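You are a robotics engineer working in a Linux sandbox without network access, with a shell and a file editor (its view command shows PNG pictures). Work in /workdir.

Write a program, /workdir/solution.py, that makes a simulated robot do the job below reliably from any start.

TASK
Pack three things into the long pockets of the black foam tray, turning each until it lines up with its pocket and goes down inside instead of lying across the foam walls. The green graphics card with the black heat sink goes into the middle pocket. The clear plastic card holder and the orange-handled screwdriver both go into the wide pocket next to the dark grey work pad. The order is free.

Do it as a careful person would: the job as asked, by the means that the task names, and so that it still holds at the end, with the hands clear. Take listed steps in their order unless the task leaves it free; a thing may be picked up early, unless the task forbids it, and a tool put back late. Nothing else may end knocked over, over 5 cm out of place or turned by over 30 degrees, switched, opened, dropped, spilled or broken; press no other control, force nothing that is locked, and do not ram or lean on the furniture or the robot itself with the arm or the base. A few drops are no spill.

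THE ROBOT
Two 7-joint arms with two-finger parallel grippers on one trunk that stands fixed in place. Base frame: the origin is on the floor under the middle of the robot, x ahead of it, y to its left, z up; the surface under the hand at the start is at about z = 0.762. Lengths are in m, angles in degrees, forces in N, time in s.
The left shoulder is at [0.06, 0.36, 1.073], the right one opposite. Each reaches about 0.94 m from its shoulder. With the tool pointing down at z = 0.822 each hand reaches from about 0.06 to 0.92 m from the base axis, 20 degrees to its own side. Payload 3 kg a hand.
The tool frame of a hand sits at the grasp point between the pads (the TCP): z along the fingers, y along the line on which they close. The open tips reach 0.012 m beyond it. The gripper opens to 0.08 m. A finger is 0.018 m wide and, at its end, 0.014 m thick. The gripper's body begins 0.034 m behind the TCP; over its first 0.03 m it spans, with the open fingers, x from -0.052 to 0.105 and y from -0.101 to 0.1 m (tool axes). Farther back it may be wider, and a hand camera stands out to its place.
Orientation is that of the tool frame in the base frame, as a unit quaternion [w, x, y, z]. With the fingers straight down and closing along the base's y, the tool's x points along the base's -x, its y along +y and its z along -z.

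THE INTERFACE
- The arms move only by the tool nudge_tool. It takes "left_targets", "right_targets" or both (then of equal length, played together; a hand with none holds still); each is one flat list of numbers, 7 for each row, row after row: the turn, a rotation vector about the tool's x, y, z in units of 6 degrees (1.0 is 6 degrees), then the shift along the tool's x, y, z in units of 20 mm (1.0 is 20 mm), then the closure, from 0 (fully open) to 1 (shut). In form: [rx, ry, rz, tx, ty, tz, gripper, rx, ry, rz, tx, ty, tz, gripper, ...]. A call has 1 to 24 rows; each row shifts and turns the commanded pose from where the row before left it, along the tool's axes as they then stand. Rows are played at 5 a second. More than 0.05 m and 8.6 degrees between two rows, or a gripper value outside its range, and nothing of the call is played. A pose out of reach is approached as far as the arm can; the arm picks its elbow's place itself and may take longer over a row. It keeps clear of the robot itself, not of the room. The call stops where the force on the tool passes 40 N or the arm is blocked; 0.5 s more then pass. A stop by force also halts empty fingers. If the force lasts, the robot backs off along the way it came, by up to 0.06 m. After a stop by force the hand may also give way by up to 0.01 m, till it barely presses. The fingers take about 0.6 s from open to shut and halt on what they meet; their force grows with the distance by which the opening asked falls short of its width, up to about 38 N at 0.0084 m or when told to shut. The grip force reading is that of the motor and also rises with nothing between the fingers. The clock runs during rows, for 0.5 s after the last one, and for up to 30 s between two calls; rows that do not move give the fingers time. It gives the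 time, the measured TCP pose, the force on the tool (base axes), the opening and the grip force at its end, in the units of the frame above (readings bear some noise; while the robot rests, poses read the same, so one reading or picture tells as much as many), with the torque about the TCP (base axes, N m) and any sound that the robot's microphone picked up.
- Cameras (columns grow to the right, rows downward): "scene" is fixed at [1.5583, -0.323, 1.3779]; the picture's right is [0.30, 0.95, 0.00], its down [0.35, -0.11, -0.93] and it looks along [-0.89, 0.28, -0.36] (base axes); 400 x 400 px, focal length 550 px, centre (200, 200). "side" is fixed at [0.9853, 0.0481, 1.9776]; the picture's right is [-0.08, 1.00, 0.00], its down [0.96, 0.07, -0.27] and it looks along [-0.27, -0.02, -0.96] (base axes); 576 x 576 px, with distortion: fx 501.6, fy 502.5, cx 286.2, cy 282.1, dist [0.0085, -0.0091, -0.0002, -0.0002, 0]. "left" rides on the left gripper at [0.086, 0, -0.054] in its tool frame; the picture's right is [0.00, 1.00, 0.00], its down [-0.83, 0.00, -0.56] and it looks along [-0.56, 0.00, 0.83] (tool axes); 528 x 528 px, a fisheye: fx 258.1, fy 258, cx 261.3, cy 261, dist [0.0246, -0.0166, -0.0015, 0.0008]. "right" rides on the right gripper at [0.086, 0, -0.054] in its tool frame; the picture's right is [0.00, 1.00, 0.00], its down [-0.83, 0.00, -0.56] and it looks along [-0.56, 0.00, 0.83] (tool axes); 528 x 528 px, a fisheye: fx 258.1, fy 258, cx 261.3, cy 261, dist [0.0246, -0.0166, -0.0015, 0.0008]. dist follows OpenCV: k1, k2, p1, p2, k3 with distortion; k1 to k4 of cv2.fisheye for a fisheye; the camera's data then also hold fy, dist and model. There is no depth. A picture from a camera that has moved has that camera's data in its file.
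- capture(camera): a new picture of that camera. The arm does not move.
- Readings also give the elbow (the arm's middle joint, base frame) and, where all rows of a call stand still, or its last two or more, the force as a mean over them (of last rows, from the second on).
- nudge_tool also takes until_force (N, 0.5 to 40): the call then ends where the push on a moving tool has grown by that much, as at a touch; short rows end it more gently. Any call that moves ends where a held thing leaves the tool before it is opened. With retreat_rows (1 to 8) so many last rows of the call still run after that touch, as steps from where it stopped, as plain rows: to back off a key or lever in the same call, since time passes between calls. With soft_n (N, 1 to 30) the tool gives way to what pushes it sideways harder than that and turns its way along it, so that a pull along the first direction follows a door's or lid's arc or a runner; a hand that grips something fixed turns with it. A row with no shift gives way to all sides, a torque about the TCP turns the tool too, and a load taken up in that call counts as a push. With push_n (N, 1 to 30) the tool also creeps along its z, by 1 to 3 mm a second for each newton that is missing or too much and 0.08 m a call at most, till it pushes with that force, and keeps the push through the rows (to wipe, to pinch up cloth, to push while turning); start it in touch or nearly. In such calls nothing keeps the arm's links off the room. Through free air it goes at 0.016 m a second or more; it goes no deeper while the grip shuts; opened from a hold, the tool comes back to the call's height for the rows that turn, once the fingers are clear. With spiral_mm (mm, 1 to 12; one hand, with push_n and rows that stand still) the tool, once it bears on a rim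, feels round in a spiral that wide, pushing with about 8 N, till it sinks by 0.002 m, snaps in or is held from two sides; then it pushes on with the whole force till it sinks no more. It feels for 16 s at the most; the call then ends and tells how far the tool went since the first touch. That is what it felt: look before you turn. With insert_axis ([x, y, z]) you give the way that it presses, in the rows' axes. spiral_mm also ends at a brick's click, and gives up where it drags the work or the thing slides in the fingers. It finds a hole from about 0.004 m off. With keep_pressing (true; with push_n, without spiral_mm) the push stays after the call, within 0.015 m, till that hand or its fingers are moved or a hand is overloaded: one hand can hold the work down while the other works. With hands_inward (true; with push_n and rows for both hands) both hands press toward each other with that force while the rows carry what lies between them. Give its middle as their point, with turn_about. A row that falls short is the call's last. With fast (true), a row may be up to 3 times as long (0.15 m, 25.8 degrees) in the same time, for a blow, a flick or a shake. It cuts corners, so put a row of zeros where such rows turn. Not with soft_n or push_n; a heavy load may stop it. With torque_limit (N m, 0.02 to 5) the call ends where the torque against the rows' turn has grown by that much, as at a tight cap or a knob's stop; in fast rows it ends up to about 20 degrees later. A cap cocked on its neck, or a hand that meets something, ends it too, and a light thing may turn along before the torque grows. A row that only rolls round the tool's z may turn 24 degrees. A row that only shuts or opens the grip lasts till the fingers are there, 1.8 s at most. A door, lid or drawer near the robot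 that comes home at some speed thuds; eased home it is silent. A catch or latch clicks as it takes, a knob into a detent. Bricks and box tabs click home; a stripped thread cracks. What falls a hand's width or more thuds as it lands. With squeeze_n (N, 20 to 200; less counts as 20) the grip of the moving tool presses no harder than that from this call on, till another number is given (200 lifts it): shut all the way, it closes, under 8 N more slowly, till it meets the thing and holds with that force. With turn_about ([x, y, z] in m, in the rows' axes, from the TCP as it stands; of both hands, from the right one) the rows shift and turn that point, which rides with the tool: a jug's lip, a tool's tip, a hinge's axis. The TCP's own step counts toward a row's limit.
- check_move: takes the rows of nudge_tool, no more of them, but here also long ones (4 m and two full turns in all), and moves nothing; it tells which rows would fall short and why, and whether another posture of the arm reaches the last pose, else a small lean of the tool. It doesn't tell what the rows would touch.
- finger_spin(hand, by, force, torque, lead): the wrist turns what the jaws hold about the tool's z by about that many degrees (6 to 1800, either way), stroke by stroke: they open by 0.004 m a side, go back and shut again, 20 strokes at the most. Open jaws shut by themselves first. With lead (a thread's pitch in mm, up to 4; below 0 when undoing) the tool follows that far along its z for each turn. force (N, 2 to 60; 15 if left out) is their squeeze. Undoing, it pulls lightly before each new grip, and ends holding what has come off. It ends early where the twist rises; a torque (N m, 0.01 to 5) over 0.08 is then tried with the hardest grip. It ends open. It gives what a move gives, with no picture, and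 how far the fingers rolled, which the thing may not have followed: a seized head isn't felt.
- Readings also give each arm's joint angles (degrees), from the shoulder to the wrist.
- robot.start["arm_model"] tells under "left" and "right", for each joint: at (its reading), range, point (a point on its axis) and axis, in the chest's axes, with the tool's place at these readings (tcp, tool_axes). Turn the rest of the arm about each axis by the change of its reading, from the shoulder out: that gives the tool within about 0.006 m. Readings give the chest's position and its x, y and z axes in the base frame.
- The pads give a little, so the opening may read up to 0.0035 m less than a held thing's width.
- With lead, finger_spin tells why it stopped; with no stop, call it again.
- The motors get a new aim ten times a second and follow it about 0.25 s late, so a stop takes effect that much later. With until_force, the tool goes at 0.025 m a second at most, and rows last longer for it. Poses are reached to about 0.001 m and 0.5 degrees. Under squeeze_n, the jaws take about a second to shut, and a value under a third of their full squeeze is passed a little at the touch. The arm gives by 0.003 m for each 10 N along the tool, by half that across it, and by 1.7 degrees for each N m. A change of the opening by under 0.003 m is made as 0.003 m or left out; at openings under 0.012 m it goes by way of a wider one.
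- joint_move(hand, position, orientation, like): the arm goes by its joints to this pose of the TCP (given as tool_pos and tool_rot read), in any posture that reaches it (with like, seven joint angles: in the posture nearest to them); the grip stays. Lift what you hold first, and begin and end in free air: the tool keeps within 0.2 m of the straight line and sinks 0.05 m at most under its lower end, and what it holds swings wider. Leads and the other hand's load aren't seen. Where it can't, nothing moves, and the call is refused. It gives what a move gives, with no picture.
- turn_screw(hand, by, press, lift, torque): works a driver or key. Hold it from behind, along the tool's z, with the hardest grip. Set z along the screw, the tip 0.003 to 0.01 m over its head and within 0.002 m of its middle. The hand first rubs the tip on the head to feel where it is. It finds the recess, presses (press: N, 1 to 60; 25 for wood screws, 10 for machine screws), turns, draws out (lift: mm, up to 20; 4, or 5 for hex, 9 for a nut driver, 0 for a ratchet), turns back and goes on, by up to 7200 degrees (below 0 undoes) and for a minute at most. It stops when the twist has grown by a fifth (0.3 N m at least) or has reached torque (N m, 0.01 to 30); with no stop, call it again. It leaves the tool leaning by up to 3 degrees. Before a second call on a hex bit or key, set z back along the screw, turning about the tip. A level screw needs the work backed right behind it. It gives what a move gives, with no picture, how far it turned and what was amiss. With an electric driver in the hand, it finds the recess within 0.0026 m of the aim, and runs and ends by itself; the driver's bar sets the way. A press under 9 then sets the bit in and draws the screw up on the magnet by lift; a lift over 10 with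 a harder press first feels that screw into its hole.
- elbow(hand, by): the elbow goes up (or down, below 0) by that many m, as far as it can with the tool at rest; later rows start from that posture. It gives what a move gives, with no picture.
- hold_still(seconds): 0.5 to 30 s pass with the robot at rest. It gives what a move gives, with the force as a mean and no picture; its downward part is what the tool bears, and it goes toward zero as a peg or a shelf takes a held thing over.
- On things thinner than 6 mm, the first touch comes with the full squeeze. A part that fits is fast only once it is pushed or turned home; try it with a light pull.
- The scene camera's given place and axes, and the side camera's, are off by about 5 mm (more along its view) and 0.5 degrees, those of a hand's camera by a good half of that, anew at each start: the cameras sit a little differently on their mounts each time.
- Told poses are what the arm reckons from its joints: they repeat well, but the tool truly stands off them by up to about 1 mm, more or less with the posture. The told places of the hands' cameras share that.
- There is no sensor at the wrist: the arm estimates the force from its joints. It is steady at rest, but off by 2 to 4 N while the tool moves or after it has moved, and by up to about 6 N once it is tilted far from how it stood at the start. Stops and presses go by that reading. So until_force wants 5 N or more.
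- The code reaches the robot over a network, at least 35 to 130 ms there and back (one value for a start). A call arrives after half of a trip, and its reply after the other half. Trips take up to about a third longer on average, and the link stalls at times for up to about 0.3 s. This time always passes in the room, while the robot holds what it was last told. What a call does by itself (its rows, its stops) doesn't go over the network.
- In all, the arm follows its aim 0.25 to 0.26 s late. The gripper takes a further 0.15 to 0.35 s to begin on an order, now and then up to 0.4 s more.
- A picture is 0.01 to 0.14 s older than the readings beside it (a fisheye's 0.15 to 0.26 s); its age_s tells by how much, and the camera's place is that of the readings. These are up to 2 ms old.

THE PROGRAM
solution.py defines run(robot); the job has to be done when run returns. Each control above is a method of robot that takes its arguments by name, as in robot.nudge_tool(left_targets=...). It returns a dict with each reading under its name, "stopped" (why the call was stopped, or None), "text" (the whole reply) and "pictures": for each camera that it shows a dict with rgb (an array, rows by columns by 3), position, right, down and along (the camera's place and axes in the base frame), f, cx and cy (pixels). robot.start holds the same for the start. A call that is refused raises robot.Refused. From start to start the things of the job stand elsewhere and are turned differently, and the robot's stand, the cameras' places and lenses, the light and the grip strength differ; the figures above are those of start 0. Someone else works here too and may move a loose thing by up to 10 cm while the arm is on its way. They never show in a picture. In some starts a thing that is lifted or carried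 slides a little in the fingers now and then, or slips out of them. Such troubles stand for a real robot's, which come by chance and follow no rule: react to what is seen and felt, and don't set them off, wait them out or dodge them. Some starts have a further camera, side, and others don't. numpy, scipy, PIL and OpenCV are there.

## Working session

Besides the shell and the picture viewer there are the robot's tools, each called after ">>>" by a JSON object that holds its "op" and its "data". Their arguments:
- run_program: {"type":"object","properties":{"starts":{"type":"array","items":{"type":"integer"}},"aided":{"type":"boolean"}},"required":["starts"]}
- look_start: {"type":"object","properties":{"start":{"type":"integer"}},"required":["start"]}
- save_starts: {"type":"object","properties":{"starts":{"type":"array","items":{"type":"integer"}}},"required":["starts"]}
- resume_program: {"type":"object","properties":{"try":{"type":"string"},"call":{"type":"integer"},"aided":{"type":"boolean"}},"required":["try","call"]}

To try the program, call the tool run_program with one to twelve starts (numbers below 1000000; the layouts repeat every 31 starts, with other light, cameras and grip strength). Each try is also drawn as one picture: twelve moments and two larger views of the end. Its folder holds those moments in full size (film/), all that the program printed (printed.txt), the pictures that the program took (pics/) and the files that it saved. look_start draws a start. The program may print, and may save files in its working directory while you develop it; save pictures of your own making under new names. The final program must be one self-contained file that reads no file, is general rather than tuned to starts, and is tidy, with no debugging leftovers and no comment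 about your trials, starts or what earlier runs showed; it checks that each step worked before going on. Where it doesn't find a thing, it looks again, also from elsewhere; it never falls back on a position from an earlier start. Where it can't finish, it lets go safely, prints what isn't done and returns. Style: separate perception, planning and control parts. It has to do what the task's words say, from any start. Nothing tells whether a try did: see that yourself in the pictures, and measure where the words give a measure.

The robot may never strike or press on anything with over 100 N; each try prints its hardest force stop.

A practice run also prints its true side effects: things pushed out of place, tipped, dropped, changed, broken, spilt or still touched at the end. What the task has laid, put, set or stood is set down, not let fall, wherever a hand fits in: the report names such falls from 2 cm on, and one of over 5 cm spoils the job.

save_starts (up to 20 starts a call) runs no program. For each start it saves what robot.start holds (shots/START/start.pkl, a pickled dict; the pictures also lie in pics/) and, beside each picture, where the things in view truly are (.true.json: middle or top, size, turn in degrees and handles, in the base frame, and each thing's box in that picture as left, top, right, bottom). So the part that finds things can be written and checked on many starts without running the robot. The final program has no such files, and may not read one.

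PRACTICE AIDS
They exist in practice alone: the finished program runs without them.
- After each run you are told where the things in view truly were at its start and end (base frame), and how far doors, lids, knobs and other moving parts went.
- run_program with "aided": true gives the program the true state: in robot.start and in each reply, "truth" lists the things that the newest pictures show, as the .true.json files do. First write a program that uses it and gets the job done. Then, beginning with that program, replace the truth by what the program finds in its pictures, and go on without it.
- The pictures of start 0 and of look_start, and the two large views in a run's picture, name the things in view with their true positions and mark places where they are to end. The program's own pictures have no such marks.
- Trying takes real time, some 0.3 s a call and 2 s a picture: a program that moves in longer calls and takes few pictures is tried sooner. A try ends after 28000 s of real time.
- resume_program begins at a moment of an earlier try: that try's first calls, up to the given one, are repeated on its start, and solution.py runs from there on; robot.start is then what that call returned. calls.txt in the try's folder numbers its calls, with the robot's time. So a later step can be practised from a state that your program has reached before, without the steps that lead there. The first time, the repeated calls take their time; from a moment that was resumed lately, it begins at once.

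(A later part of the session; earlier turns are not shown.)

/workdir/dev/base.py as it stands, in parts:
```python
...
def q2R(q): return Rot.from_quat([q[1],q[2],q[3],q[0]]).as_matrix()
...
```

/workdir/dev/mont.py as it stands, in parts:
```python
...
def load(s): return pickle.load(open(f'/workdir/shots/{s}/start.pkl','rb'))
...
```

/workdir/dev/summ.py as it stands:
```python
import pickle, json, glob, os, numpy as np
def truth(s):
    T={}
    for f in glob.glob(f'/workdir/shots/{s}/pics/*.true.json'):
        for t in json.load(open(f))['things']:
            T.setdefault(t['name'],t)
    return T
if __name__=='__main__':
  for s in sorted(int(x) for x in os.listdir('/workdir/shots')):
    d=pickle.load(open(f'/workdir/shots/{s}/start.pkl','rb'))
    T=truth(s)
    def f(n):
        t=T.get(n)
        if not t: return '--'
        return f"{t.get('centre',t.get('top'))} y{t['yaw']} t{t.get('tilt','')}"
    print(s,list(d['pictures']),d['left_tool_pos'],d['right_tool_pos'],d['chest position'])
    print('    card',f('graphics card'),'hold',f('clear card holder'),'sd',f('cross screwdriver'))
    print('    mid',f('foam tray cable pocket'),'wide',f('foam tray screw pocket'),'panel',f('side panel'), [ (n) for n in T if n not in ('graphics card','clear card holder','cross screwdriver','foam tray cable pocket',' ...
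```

```bash
mkdir -p /workdir/src; cd /workdir/src; cat > a_head.py <<'E'
"""Pack the graphics card, the card holder and the screwdriver into the foam tray.

Parts: shapes (what the things measure), perception (outline matching in the hand cameras),
planning (reach, clearance, grasps, placements) and control (moves, checks, retries).

Poses are 4 x 4 matrices, in m. Once the tray is found, all is reckoned in the tray frame: its
origin lies on the floor under the middle of the wide pocket's bench-side end, x runs along the
pockets, y points toward the work pad and z up.
"""
import itertools
from dataclasses import dataclass, field

import cv2
import numpy as np
from scipy.spatial.transform import Rotation

RANDOM = np.random.default_rng(0)


# ======================================================================================
# Poses
# ======================================================================================

def shift(x=0.0, y=0.0, z=0.0):
    pose = np.eye(4)
    pose[:3, 3] = x, y, z
    return pose


def turn(axis, degrees):
    pose = np.eye(4)
    pose[:3, :3] = Rotation.from_euler(axis, degrees, degrees=True).as_matrix()
    return pose


def compose(rotations, positions):
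    poses = np.zeros(np.shape(positions)[:-1] + (4, 4))
    poses[..., :3, :3], poses[..., :3, 3], poses[..., 3, 3] = rotations, positions, 1.0
    return poses


def apply(poses, points):
    """The points (k, 3) as each of the poses (..., 4, 4) carries them: (..., k, 3)."""
    return points @ np.swapaxes(poses[..., :3, :3], -1, -2) + poses[..., None, :3, 3]


def rotation_between(a, b):
    """Rotation vector, in the outer frame, that turns the poses a into the poses b."""
    return Rotation.from_matrix(b[..., :3, :3] @ np.swapaxes(a[..., :3, :3], -1, -2)).as_rotvec()


def degrees_between(a, b):
    return np.degrees(np.linalg.norm(rotation_between(a, b), axis=-1))


def distance_between(a, b):
    return np.linalg.norm(a[..., :3, 3] - b[..., :3, 3], axis=-1)


def heading(pose):
    """Direction of the pose's x axis seen from above, in degrees."""
    return np.degrees(np.arctan2(pose[..., 1, 0], pose[..., 0, 0]))


inverse = np.linalg.inv
DOWN = turn("y", 180)  # fingers straight down, camera on the -x side
E
cat > c_perc.py <<'E'


# ======================================================================================
# Perception
# ======================================================================================

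# A cue is a mix of the logarithms of red, green and blue, with the step in it that counts as a
# clear edge. Steps in logarithms do not depend on the camera's brightness or colour cast.
CUES = {"pale": ((1.0, 0.0, 0.0), 0.12), "dark": ((0.0, -1.0, 0.0), 0.3),
        "green": ((-0.8, 1.0, -0.2), 0.15), "warm": ((1.0, 0.0, -1.0), 0.5),
        "blue": ((-0.4, -0.6, 1.0), 0.3), "any": ((0.2, 0.6, 0.2), 0.2)}


class Outline:
    """Points on the edges that a thing shows, each with its outward direction and its cue."""

    def __init__(self, spacing, round_about_x=False):
        self.spacing, self.round_about_x = spacing, round_about_x
        self.points, self.normals = np.zeros((0, 3)), np.zeros((0, 3))
        self.depths, self.cues = np.zeros(0), np.zeros(0, int)

    def line(self, cue, a, b, normal, depth=1.0):
        """An edge from a to b; the cue is higher for as far as `depth` inside it."""
        count = max(1, round(np.linalg.norm(np.subtract(b, a)) / self.spacing))
        along = (np.arange(count)[:, None] + 0.5) / count
        self.points = np.vstack([self.points, a + along * np.subtract(b, a)])
        self.normals = np.vstack([self.normals, [np.divide(normal, np.linalg.norm(normal))] * count])
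        self.depths = np.append(self.depths, [depth] * count)
        self.cues = np.append(self.cues, [list(CUES).index(cue)] * count)
        return self

    def box(self, cue, xs, ys, z, depth=None, hole=False):
        """The four edges of a level rectangle."""
        sign = -1 if hole else 1
        depth = min(np.ptp(xs), np.ptp(ys)) / 2 if depth is None else depth
        for end, side in enumerate((-sign, sign)):
            self.line(cue, (xs[end], ys[0], z), (xs[end], ys[1], z), (side, 0, 0), depth)
            self.line(cue, (xs[0], ys[end], z), (xs[1], ys[end], z), (0, side, 0), depth)
        return self


class View:
    """One picture of a fisheye hand camera, with the camera's and the tool's poses."""

    def __init__(self, picture, camera, tool, width):
        self.picture, self.camera, self.tool, self.width = picture, camera, tool, width
        self.logs = np.log(picture["rgb"].astype(np.float32) + 8.0)
        self.stacks = {}
        rows, columns = self.logs.shape[:2]
        self.clear = np.zeros((rows, columns), np.uint8)
        cv2.circle(self.clear, (round(picture["cx"]), round(picture["cy"])), int(0.51 * columns), 1, -1)
        self.clear[[0, -1]] = 0

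    def mask_hand(self):
        """Leave out what the gripper hides."""
        to_camera = inverse(self.camera) @ self.tool
        for solid in finger_solids(self.width):
            hull = cv2.convexHull(self.pixels(apply(to_camera, solid)).round().astype(np.int32))
            cv2.fillConvexPoly(self.clear, hull, 0)
        rim = np.array([(0.019, y, -0.035) for y in np.linspace(-0.12, 0.12, 25)])
        rows, columns = self.clear.shape
        body = np.vstack([self.pixels(apply(to_camera, rim)), [(2 * columns, rows), (-columns, rows)]])
        cv2.fillPoly(self.clear, [body.round().astype(np.int32)], 0)
        self.clear = cv2.erode(self.clear, np.ones((5, 5), np.uint8))
        return self

    def pixels(self, points):
        """Pixels of points given in the camera's frame."""
        x, y, z = (points[..., i].astype(np.float32) for i in range(3))
        radius = np.sqrt(x * x + y * y) + np.float32(1e-9)
        angle = np.arctan2(radius, z)
        k1, k2, k3, k4 = (float(k) for k in self.picture["dist"])
        a2 = np.minimum(angle * angle, 2.0)
        gain = angle * (1 + a2 * (k1 + a2 * (k2 + a2 * (k3 + a2 * k4)))) / radius
        return np.stack([float(self.picture["f"]) * gain * x + float(self.picture["cx"]),
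                         float(self.picture["fy"]) * gain * y + float(self.picture["cy"])], -1)

    def sample(self, points, cues, blur):
        """Values of the cues at points (n, k, 3) of the camera's frame; NaN where hidden."""
        blur = 2.0 ** (np.round(2 * np.log2(np.clip(blur, 0.7, 8.0))) / 2)
        if blur not in self.stacks:
            logs = cv2.GaussianBlur(self.logs, (0, 0), blur)
            logs[self.clear == 0] = np.nan
            self.stacks[blur] = np.vstack([logs @ np.float32(mix) / np.float32(step)
                                           for mix, step in CUES.values()])
        pixels, rows = self.pixels(points), len(self.logs)
        pixels[..., 1] = np.clip(pixels[..., 1], 0, rows - 1) + rows * cues
        return cv2.remap(self.stacks[blur], pixels, None, cv2.INTER_LINEAR, borderValue=np.nan)

    def responses(self, outline, poses, scale, every=1):
        """How well each edge point shows (-1 to 1, NaN if hidden) for each pose, at a scale in m."""
        seen = inverse(self.camera) @ poses
        if outline.round_about_x:
            axis, ray = seen[:, :3, 0], seen[:, :3, 3]
            side = np.cross(axis, ray) * np.where((axis * ray).sum(1, keepdims=True) < 0, -1, 1)
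            side /= np.linalg.norm(side, axis=1, keepdims=True) + 1e-9
            seen[:, :3, 1], seen[:, :3, 2] = side, np.cross(axis, side)
        points, normals, cues = outline.points[::every], outline.normals[::every], outline.cues[::every]
        inside = points - np.minimum(scale, outline.depths[::every])[:, None] * normals
        middle = seen[:, :3, :3] @ points.mean(0) + seen[:, :3, 3]
        blur = 0.5 * scale * self.picture["f"] / np.linalg.norm(middle, axis=1).mean()
        seen = seen.astype(np.float32)
        step = (self.sample(apply(seen, np.float32(inside)), cues, blur)
                - self.sample(apply(seen, np.float32(points + scale * normals)), cues, blur))
        step = step / np.sqrt(1 + step * step)
        return np.where(cues == list(CUES).index("any"), 1.4 * np.abs(step) - 0.4, step)


def match(outline, views, poses, scale, every=1):
    """Score of each pose: the mean response of the edge points, with hidden ones counting little."""
    scores = []
    for part in np.array_split(poses, 1 + len(poses) // 4000):
        responses = np.hstack([view.responses(outline, part, scale, every) for view in views])
        shown = np.isfinite(responses).sum(1)
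        scores.append(np.nansum(responses, 1) / (0.75 * shown + 0.25 * responses.shape[1]))
    return np.concatenate(scores)


def refine(outline, views, pose, spread, scales, count=120):
    """Improve a pose by the cross-entropy method; gives the pose and its score.

    spread: how far it may be off along x, y, z (m) and about them (degrees); zeros stay fixed."""
    spread = np.r_[spread[:3], np.radians(spread[3:])]
    mean, cover = np.zeros(6), np.eye(6)

    def moved(steps):
        steps = steps * spread
        return compose(Rotation.from_rotvec(steps[..., 3:]).as_matrix() @ pose[:3, :3],
                       pose[:3, 3] + steps[..., :3])

    for scale in np.repeat(scales, 4):
        steps = mean + RANDOM.standard_normal((count, 6)) @ np.linalg.cholesky(cover).T
        scores = match(outline, views, moved(steps), scale) - 0.001 * (steps ** 2).sum(1)
        best = steps[np.argsort(-scores)[:count // 8]]
        cover = 0.3 * cover + 0.7 * (best - mean).T @ (best - mean) / len(best) + 1e-5 * np.eye(6)
        mean = best.mean(0)
    return moved(mean), match(outline, views, moved(mean)[None], scales[-1])[0]


def sweep(outline, views, poses, scale, keep):
    """The best few of many poses, no two of them alike."""
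    for every, share in ((7, 10), (1, 10)):
        scores = match(outline, views, poses, scale, every)
        poses = poses[np.argsort(-scores)[:max(200, len(poses) // share)]]
    found = []
    while len(poses) and len(found) < keep:
        found.append(poses[0])
        poses = poses[(distance_between(poses[0], poses) > 3 * scale) | (degrees_between(poses[0], poses) > 25)]
    return found


def pose_grid(places, rests, yaw_step):
    """Each of the resting poses, turned all the way round, at each of the places (n, 3)."""
    turned = np.array([turn("z", yaw) @ rest for rest in rests for yaw in np.arange(0, 360, yaw_step)])
    poses = np.repeat(turned[None].astype(np.float32), len(places), 0)
    poses[..., :3, 3] += places[:, None]
    return poses.reshape(-1, 4, 4)


def grid(xs, ys, step):
    return np.array(list(itertools.product(np.arange(*xs, step), np.arange(*ys, step), [0.0])))
E
cat > ../dev/outl.py <<'E'
FOAM_TOP,POCKET_FLOOR,BENCH_TOP,PAD_TOP=0.8556,0.777,0.762,0.857
def finger_solids(width):
    out=[]
    for s in (-1,1):
        for part in (((0.011,0,0.0155),(-0.007,0,0.0155)),((-0.007,0.009,0.016),(-0.023,0.017,0.0265)),((-0.023,0.017,0.0265),(-0.036,0.008,0.0265))):
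            out.append(np.array([(x,s*(width/2+y),z) for z,*ys in part for y in ys for x in (-0.01,0.01)]))
    return out
def hand_outline():
    o=Outline(0.002)
    for s in (-1,1):
        o.line("dark",(.009,s*.05,.0105),(.009,s*.05,-.0045),(0,s,0),.004)
        o.line("dark",(.007,s*.05,-.0052),(-.008,s*.0495,-.0052),(0,s,-1),.004)
        o.line("any",(.009,s*.0553,.0105),(.009,s*.0553,-.0045),(0,s,0),.002)
        o.line("any",(.009,s*.041,.0105),(.009,s*.055,.0105),(0,0,1))
        o.line("any",(.0105,s*.056,-.0065),(.0105,s*.0664,-.022),(0,s*.83,.56))
        o.line("any",(.0105,s*.0664,-.023),(.0105,s*.0664,-.032),(0,s,0))
        o.line("any",(-.0105,s*.0495,-.006),(-.0105,s*.057,-.019),(0,-s*.83,-.56))
    o.line("any",(.018,-.025,-.035),(.018,.025,-.035),(0,0,1))
    return o
def tray_outline():
    o=Outline(0.025)
    for ys in ((-.0485,.0485),(-.196,-.09)):
        o.box("any",(0,.537),ys,FOAM_TOP)
        for y,s in zip(ys,(-1,1)): o.line("green",(0,y,POCKET_FLOOR),(.29,y,POCKET_FLOOR),(0,s,0),.03)
    o.line("any",(-.03,-.27,FOAM_TOP),(-.03,.06,FOAM_TOP),(-1,0,0))
    o.line("any",(-.03,.11,FOAM_TOP),(-.03,.4,FOAM_TOP),(-1,0,0))
    o.line("green",(0,.106,PAD_TOP),(.5,.106,PAD_TOP),(0,1,0),.008)
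    o.line("any",(0,-.245,FOAM_TOP),(.1,-.245,FOAM_TOP),(0,1,0),.008)
    return o
def card_outline():
    o=Outline(0.005)
    o.box("dark",(-.014,.060),(-.026,.02),.013)
    o.box("warm",(-.030,.050),(-.042,-.034),.002)
    o.box("blue",(-.076,-.062),(-.0205,.0075),.013)
    o.line("any",(-.075,.027,.002),(.078,.027,.002),(0,1,0),.003)
    o.line("any",(.078,-.034,.002),(.078,.027,.002),(1,0,0),.003)
    o.line("any",(-.075,-.034,.002),(-.032,-.034,.002),(0,-1,0))
    o.line("pale",(-.0775,-.0425,.015),(-.0775,.0425,.015),(-1,0,0),0)
    return o
def holder_outline():
    o=Outline(0.005)
    o.box("pale",(-.0685,.0685),(-.012,.0355),.0095,depth=0.0007)
    o.line("pale",(.031,-.012,.0095),(.031,.0355,.0095),(1,0,0),0)
    for xs in ((-.0535,-.04),(.04,.0535)): o.box("pale",xs,(-.002,.0255),.002,hole=True)
    for x,s in ((-.0392,-1),(-.019,1)):
        o.line("pale",(x,-.038,.044),(x,.033,.031),(s,0,0),.01)
        o.line("pale",(x,-.038,.044),(x,.033,.005),(s,0,0),.01)
    o.line("pale",(-.0392,-.038,.044),(-.019,-.038,.044),(0,-1,0))
    return o
def driver_outline():
    o=Outline(0.004,round_about_x=True)
    prof=((0.002,.0135),(.012,.0158),(.04,.016),(.06,.015),(.078,.0128))
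    for s in (-1,1):
        for (x0,r0),(x1,r1) in zip(prof,prof[1:]): o.line("warm",(x0-.055,s*r0,0),(x1-.055,s*r1,0),(0,s,0),.006)
        o.line("warm",(.043,s*.0135,0),(.052,s*.0135,0),(0,s,0),.01)
        o.line("warm",(-.055,s*.011,-.006),(-.055,0,-.0125),(-1,0,-.5),.01)
        o.line("warm",(.053,s*.011,.007),(.053,0,.013),(1,0,.5),.004)
        o.line("warm",(.042,s*.01,-.007),(.042,0,-.0125),(-1,0,0),.004)
    o.line("any",(.06,.003,0),(.1,.003,0),(0,1,0),.003)
    o.line("any",(.1,-.003,0),(.14,-.003,0),(0,-1,0),.003)
    return o
E
cd ../dev; cat > t1.py <<'E'
import pickle,time,sys
for f in ('../src/a_head.py','../src/c_perc.py','outl.py'): exec(open(f).read())
from summ import truth
from base import q2R
def mkview(P,r,h,fix=np.eye(4),mask=True):
    tool=compose(q2R(r[h+'_tool_rot']),r[h+'_tool_pos']); R=Rotation.from_matrix(np.array([P['right'],P['down'],P['along']]).T).as_matrix()
    cam=compose(R,P['position']); cam=tool@fix@inverse(tool)@cam
    v=View(P,cam,tool,r[h+'_width']); return v.mask_hand() if mask else v
def station(s):
    t=truth(s)['foam tray screw pocket']; return shift(*t['top'][:2])@turn('z',t['yaw']+90)@shift(-.2685)
def draw(v,o,pose,k=2,im=None):
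    if im is None:
        im=v.picture['rgb'].copy(); im[v.clear==0]//=2; im=cv2.resize(im,None,fx=k,fy=k,interpolation=cv2.INTER_CUBIC)
    seen=inverse(v.camera)@pose
    if o.round_about_x:
        a,r=seen[:3,0],seen[:3,3]; s=np.cross(a,r)*np.sign(a@r); s/=np.linalg.norm(s); seen[:3,1]=s; seen[:3,2]=np.cross(a,s)
    for u in v.pixels(apply(seen,o.points)): cv2.circle(im,(int((u[0]+.5)*k),int((u[1]+.5)*k)),1,(255,0,255),-1)
    return im
def calib(vs):
    return refine(hand_outline(),vs,np.eye(4),(.003,.003,.003,0,0,0),(.003,.002,.001,.0006))
def toolview(P,r,h):
    v=mkview(P,r,h,mask=False); v.camera=inverse(v.tool)@v.camera; v.tool=np.eye(4); return v
if __name__=='__main__':
    out=[];ims=[]
    for s in range(40):
        st=pickle.load(open(f'/workdir/shots/{s}/start.pkl','rb'))
        for h in ('left','right'):
            v=toolview(st['pictures'][h],st,h); p,sc=calib([v]); out.append(np.r_[p[:3,3]*1000,sc,(v.camera[:3,3]-[.086,0,-.054])*1000])
            if s<2: ims.append(draw(v,hand_outline(),p,2)[600:920,100:960])
    out=np.array(out); np.set_printoptions(precision=2,suppress=True,linewidth=150)
    print(out.mean(0),out.std(0),out[:,3].min()); print(np.corrcoef(out.T)[:3])
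    cv2.imwrite('m.png',np.vstack([np.hstack(ims[:2]),np.hstack(ims[2:])])[:,:,::-1])
    for tag,P,r in pickle.load(open('/workdir/runs/003_start0/log.pkl','rb')):
        h='left' if tag in('table',) or tag[:4] in('card','hold') else 'right'
        v=toolview(P,r,h); p,sc=calib([v]); print(tag,p[:3,3]*1000,round(sc,2),(v.camera[:3,3]-p[:3,3])*1000)
E
time python3 t1.py
```

```text
[-1.4  -0.25  0.61  0.75  0.22  0.12 -0.33] [2.48 2.09 2.94 0.09 0.83 0.8  0.16] 0.41107742546140685
[[ 1.   -0.1  -0.32  0.05  0.43 -0.11  0.03]
 [-0.1   1.   -0.11  0.01 -0.17  0.37 -0.03]
 [-0.32 -0.11  1.    0.1   0.14  0.19  0.11]]
table [-3.3  0.1 -0.3] 0.85 [ 88.6  -0.3 -54. ]
card_top [-3.44  0.26  0.23] 0.9 [ 88.74  -0.25 -54.43]
card_near [-3.7   0.14 -0.09] 0.86 [ 88.89  -0.34 -54.28]
card_b [-2.15 -0.65 -0.58] 0.76 [ 88.85  -0.33 -53.91]
card_c [-2.14 -0.36 -0.47] 0.73 [ 88.89  -0.34 -53.98]
hold_a [-2.92 -0.02 -0.2 ] 0.62 [ 88.67  -0.5  -53.98]
hold_b [-2.64 -0.53 -0.3 ] 0.67 [ 88.93  -0.26 -53.86]
hold_c [-3.66  0.7   0.13] 0.8 [ 89.    -0.46 -54.05]
hold_d [-2.86 -0.16 -0.22] 0.77 [ 88.57  -0.05 -54.01]
tray_hi [1.95 1.9  1.  ] 0.8 [ 84.75  -0.41 -55.6 ]
tray_hi2 [1.77 1.95 1.19] 0.86 [ 84.72  -0.64 -55.56]
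wide1 [2.36 1.95 1.44] 0.78 [ 84.89  -0.52 -55.81]
wide2 [1.97 1.81 1.2 ] 0.82 [ 84.55  -0.61 -55.46]
mid [2.4  2.01 1.13] 0.81 [ 84.6   -0.4  -55.43]
sd [1.99 2.4  1.  ] 0.81 [ 84.92  -0.48 -55.5 ]
real	0m4.817s
user	0m4.294s
sys	0m0.560s
```

View /workdir/dev/m.png

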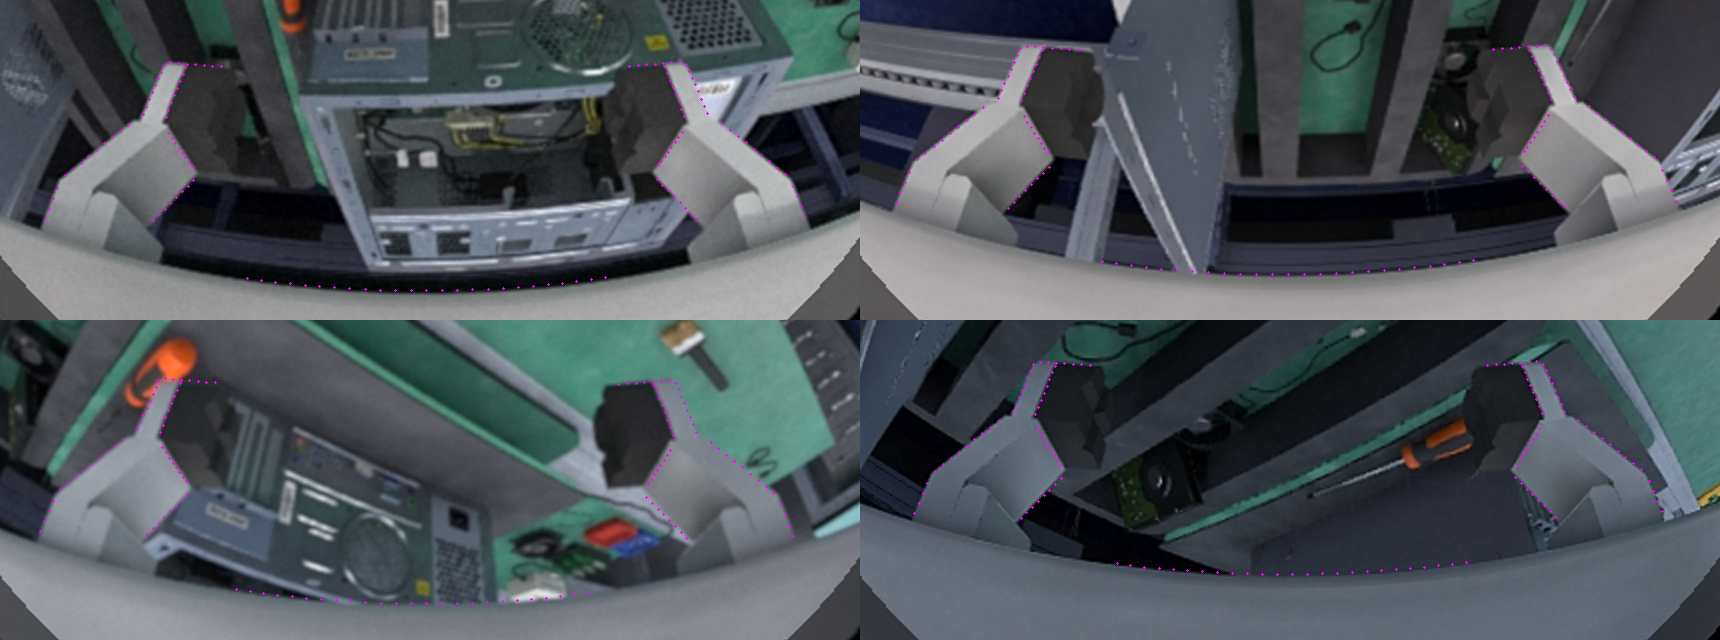

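```bash
cd /workdir; ls -la . dev src runs; cat src/a_head.py src/c_perc.py
```

```text
.:
total 40
drwxr-xr-x  8 agent agent 4096 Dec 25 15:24 .
drwxr-xr-x 22 root  root  4096 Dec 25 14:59 ..
drwxr-xr-x  2 agent agent 4096 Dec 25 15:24 dev
drwxr-xr-x  2 agent agent 4096 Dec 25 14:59 pics
drwxr-xr-x  5 agent agent 4096 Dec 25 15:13 runs
drwxr-xr-x 42 agent agent 4096 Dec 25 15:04 shots
-rw-r--r--  1 agent agent 4859 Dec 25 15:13 solution.py
drwxr-xr-x  2 agent agent 4096 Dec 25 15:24 src
drwxr-xr-x  3 agent agent 4096 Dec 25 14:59 start0

dev:
total 9036
drwxr-xr-x 2 agent agent    4096 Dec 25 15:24 .
drwxr-xr-x 8 agent agent    4096 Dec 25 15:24 ..
-rw-r--r-- 1 agent agent    1871 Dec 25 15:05 base.py
-rw-r--r-- 1 agent agent    2834 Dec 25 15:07 cam.py
-rw-r--r-- 1 agent agent    2604 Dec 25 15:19 feas.py
-rw-r--r-- 1 agent agent    1536 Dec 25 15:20 feas2.py
-rw-r--r-- 1 agent agent    2717 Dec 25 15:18 kin.py
-rw-r--r-- 1 agent agent 1305040 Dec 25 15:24 m.png
-rw-r--r-- 1 agent agent 3050120 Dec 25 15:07 m2.png
-rw-r--r-- 1 agent agent     383 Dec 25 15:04 mont.py
-rw-r--r-- 1 agent agent    3260 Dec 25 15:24 outl.py
-rw-r--r-- 1 agent agent 2423124 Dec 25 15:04 side0.png
-rw-r--r-- 1 agent agent 2421903 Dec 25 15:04 side1.png
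-rw-r--r-- 1 agent agent    1055 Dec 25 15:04 summ.py
-rw-r--r-- 1 agent agent    2194 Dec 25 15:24 t1.py

runs:
total 20
drwxr-xr-x 5 agent agent 4096 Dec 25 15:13 .
drwxr-xr-x 8 agent agent 4096 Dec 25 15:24 ..
drwxr-xr-x 4 agent agent 4096 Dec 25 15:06 003_start0
drwxr-xr-x 4 agent agent 4096 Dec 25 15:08 004_start0
drwxr-xr-x 4 agent agent 4096 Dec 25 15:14 005_start0

src:
total 24
drwxr-xr-x 2 agent agent 4096 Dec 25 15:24 .
drwxr-xr-x 8 agent agent 4096 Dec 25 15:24 ..
-rw-r--r-- 1 agent agent 2170 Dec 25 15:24 a_head.py
-rw-r--r-- 1 agent agent 8476 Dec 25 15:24 c_perc.py
"""Pack the graphics card, the card holder and the screwdriver into the foam tray.

Parts: shapes (what the things measure), perception (outline matching in the hand cameras),
planning (reach, clearance, grasps, placements) and control (moves, checks, retries).

Poses are 4 x 4 matrices, in m. Once the tray is found, all is reckoned in the tray frame: its
origin lies on the floor under the middle of the wide pocket's bench-side end, x runs along the
pockets, y points toward the work pad and z up.
"""
import itertools
from dataclasses import dataclass, field

import cv2
import numpy as np
from scipy.spatial.transform import Rotation

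RANDOM = np.random.default_rng(0)


# ======================================================================================
# Poses
# ======================================================================================

def shift(x=0.0, y=0.0, z=0.0):
    pose = np.eye(4)
    pose[:3, 3] = x, y, z
    return pose


def turn(axis, degrees):
    pose = np.eye(4)
    pose[:3, :3] = Rotation.from_euler(axis, degrees, degrees=True).as_matrix()
    return pose


def compose(rotations, positions):
    poses = np.zeros(np.shape(positions)[:-1] + (4, 4))
    poses[..., :3, :3], poses[..., :3, 3], poses[..., 3, 3] = rotations, positions, 1.0
    return poses


def apply(poses, points):
    """The points (k, 3) as each of the poses (..., 4, 4) carries them: (..., k, 3)."""
    return points @ np.swapaxes(poses[..., :3, :3], -1, -2) + poses[..., None, :3, 3]


def rotation_between(a, b):
    """Rotation vector, in the outer frame, that turns the poses a into the poses b."""
    return Rotation.from_matrix(b[..., :3, :3] @ np.swapaxes(a[..., :3, :3], -1, -2)).as_rotvec()


def degrees_between(a, b):
    return np.degrees(np.linalg.norm(rotation_between(a, b), axis=-1))


def distance_between(a, b):
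    return np.linalg.norm(a[..., :3, 3] - b[..., :3, 3], axis=-1)


def heading(pose):
    """Direction of the pose's x axis seen from above, in degrees."""
    return np.degrees(np.arctan2(pose[..., 1, 0], pose[..., 0, 0]))


inverse = np.linalg.inv
DOWN = turn("y", 180)  # fingers straight down, camera on the -x side


# ======================================================================================
# Perception
# ======================================================================================

# A cue is a mix of the logarithms of red, green and blue, with the step in it that counts as a
# clear edge. Steps in logarithms do not depend on the camera's brightness or colour cast.
CUES = {"pale": ((1.0, 0.0, 0.0), 0.12), "dark": ((0.0, -1.0, 0.0), 0.3),
        "green": ((-0.8, 1.0, -0.2), 0.15), "warm": ((1.0, 0.0, -1.0), 0.5),
        "blue": ((-0.4, -0.6, 1.0), 0.3), "any": ((0.2, 0.6, 0.2), 0.2)}


class Outline:
    """Points on the edges that a thing shows, each with its outward direction and its cue."""

    def __init__(self, spacing, round_about_x=False):
        self.spacing, self.round_about_x = spacing, round_about_x
        self.points, self.normals = np.zeros((0, 3)), np.zeros((0, 3))
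        self.depths, self.cues = np.zeros(0), np.zeros(0, int)

    def line(self, cue, a, b, normal, depth=1.0):
        """An edge from a to b; the cue is higher for as far as `depth` inside it."""
        count = max(1, round(np.linalg.norm(np.subtract(b, a)) / self.spacing))
        along = (np.arange(count)[:, None] + 0.5) / count
        self.points = np.vstack([self.points, a + along * np.subtract(b, a)])
        self.normals = np.vstack([self.normals, [np.divide(normal, np.linalg.norm(normal))] * count])
        self.depths = np.append(self.depths, [depth] * count)
        self.cues = np.append(self.cues, [list(CUES).index(cue)] * count)
        return self

    def box(self, cue, xs, ys, z, depth=None, hole=False):
        """The four edges of a level rectangle."""
        sign = -1 if hole else 1
        depth = min(np.ptp(xs), np.ptp(ys)) / 2 if depth is None else depth
        for end, side in enumerate((-sign, sign)):
            self.line(cue, (xs[end], ys[0], z), (xs[end], ys[1], z), (side, 0, 0), depth)
            self.line(cue, (xs[0], ys[end], z), (xs[1], ys[end], z), (0, side, 0), depth)
        return self


class View:
    """One picture of a fisheye hand camera, with the camera's and the tool's poses."""

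    def __init__(self, picture, camera, tool, width):
        self.picture, self.camera, self.tool, self.width = picture, camera, tool, width
        self.logs = np.log(picture["rgb"].astype(np.float32) + 8.0)
        self.stacks = {}
        rows, columns = self.logs.shape[:2]
        self.clear = np.zeros((rows, columns), np.uint8)
        cv2.circle(self.clear, (round(picture["cx"]), round(picture["cy"])), int(0.51 * columns), 1, -1)
        self.clear[[0, -1]] = 0

    def mask_hand(self):
        """Leave out what the gripper hides."""
        to_camera = inverse(self.camera) @ self.tool
        for solid in finger_solids(self.width):
            hull = cv2.convexHull(self.pixels(apply(to_camera, solid)).round().astype(np.int32))
            cv2.fillConvexPoly(self.clear, hull, 0)
        rim = np.array([(0.019, y, -0.035) for y in np.linspace(-0.12, 0.12, 25)])
        rows, columns = self.clear.shape
        body = np.vstack([self.pixels(apply(to_camera, rim)), [(2 * columns, rows), (-columns, rows)]])
        cv2.fillPoly(self.clear, [body.round().astype(np.int32)], 0)
        self.clear = cv2.erode(self.clear, np.ones((5, 5), np.uint8))
        return self

    def pixels(self, points):
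        """Pixels of points given in the camera's frame."""
        x, y, z = (points[..., i].astype(np.float32) for i in range(3))
        radius = np.sqrt(x * x + y * y) + np.float32(1e-9)
        angle = np.arctan2(radius, z)
        k1, k2, k3, k4 = (float(k) for k in self.picture["dist"])
        a2 = np.minimum(angle * angle, 2.0)
        gain = angle * (1 + a2 * (k1 + a2 * (k2 + a2 * (k3 + a2 * k4)))) / radius
        return np.stack([float(self.picture["f"]) * gain * x + float(self.picture["cx"]),
                         float(self.picture["fy"]) * gain * y + float(self.picture["cy"])], -1)

    def sample(self, points, cues, blur):
        """Values of the cues at points (n, k, 3) of the camera's frame; NaN where hidden."""
        blur = 2.0 ** (np.round(2 * np.log2(np.clip(blur, 0.7, 8.0))) / 2)
        if blur not in self.stacks:
            logs = cv2.GaussianBlur(self.logs, (0, 0), blur)
            logs[self.clear == 0] = np.nan
            self.stacks[blur] = np.vstack([logs @ np.float32(mix) / np.float32(step)
                                           for mix, step in CUES.values()])
        pixels, rows = self.pixels(points), len(self.logs)
        pixels[..., 1] = np.clip(pixels[..., 1], 0, rows - 1) + rows * cues
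        return cv2.remap(self.stacks[blur], pixels, None, cv2.INTER_LINEAR, borderValue=np.nan)

    def responses(self, outline, poses, scale, every=1):
        """How well each edge point shows (-1 to 1, NaN if hidden) for each pose, at a scale in m."""
        seen = inverse(self.camera) @ poses
        if outline.round_about_x:
            axis, ray = seen[:, :3, 0], seen[:, :3, 3]
            side = np.cross(axis, ray) * np.where((axis * ray).sum(1, keepdims=True) < 0, -1, 1)
            side /= np.linalg.norm(side, axis=1, keepdims=True) + 1e-9
            seen[:, :3, 1], seen[:, :3, 2] = side, np.cross(axis, side)
        points, normals, cues = outline.points[::every], outline.normals[::every], outline.cues[::every]
        inside = points - np.minimum(scale, outline.depths[::every])[:, None] * normals
        middle = seen[:, :3, :3] @ points.mean(0) + seen[:, :3, 3]
        blur = 0.5 * scale * self.picture["f"] / np.linalg.norm(middle, axis=1).mean()
        seen = seen.astype(np.float32)
        step = (self.sample(apply(seen, np.float32(inside)), cues, blur)
                - self.sample(apply(seen, np.float32(points + scale * normals)), cues, blur))
        step = step / np.sqrt(1 + step * step)
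        return np.where(cues == list(CUES).index("any"), 1.4 * np.abs(step) - 0.4, step)


def match(outline, views, poses, scale, every=1):
    """Score of each pose: the mean response of the edge points, with hidden ones counting little."""
    scores = []
    for part in np.array_split(poses, 1 + len(poses) // 4000):
        responses = np.hstack([view.responses(outline, part, scale, every) for view in views])
        shown = np.isfinite(responses).sum(1)
        scores.append(np.nansum(responses, 1) / (0.75 * shown + 0.25 * responses.shape[1]))
    return np.concatenate(scores)


def refine(outline, views, pose, spread, scales, count=120):
    """Improve a pose by the cross-entropy method; gives the pose and its score.

    spread: how far it may be off along x, y, z (m) and about them (degrees); zeros stay fixed."""
    spread = np.r_[spread[:3], np.radians(spread[3:])]
    mean, cover = np.zeros(6), np.eye(6)

    def moved(steps):
        steps = steps * spread
        return compose(Rotation.from_rotvec(steps[..., 3:]).as_matrix() @ pose[:3, :3],
                       pose[:3, 3] + steps[..., :3])

    for scale in np.repeat(scales, 4):
        steps = mean + RANDOM.standard_normal((count, 6)) @ np.linalg.cholesky(cover).T
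        scores = match(outline, views, moved(steps), scale) - 0.001 * (steps ** 2).sum(1)
        best = steps[np.argsort(-scores)[:count // 8]]
        cover = 0.3 * cover + 0.7 * (best - mean).T @ (best - mean) / len(best) + 1e-5 * np.eye(6)
        mean = best.mean(0)
    return moved(mean), match(outline, views, moved(mean)[None], scales[-1])[0]


def sweep(outline, views, poses, scale, keep):
    """The best few of many poses, no two of them alike."""
    for every, share in ((7, 10), (1, 10)):
        scores = match(outline, views, poses, scale, every)
        poses = poses[np.argsort(-scores)[:max(200, len(poses) // share)]]
    found = []
    while len(poses) and len(found) < keep:
        found.append(poses[0])
        poses = poses[(distance_between(poses[0], poses) > 3 * scale) | (degrees_between(poses[0], poses) > 25)]
    return found


def pose_grid(places, rests, yaw_step):
    """Each of the resting poses, turned all the way round, at each of the places (n, 3)."""
    turned = np.array([turn("z", yaw) @ rest for rest in rests for yaw in np.arange(0, 360, yaw_step)])
    poses = np.repeat(turned[None].astype(np.float32), len(places), 0)
    poses[..., :3, 3] += places[:, None]
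    return poses.reshape(-1, 4, 4)


def grid(xs, ys, step):
    return np.array(list(itertools.product(np.arange(*xs, step), np.arange(*ys, step), [0.0])))
```

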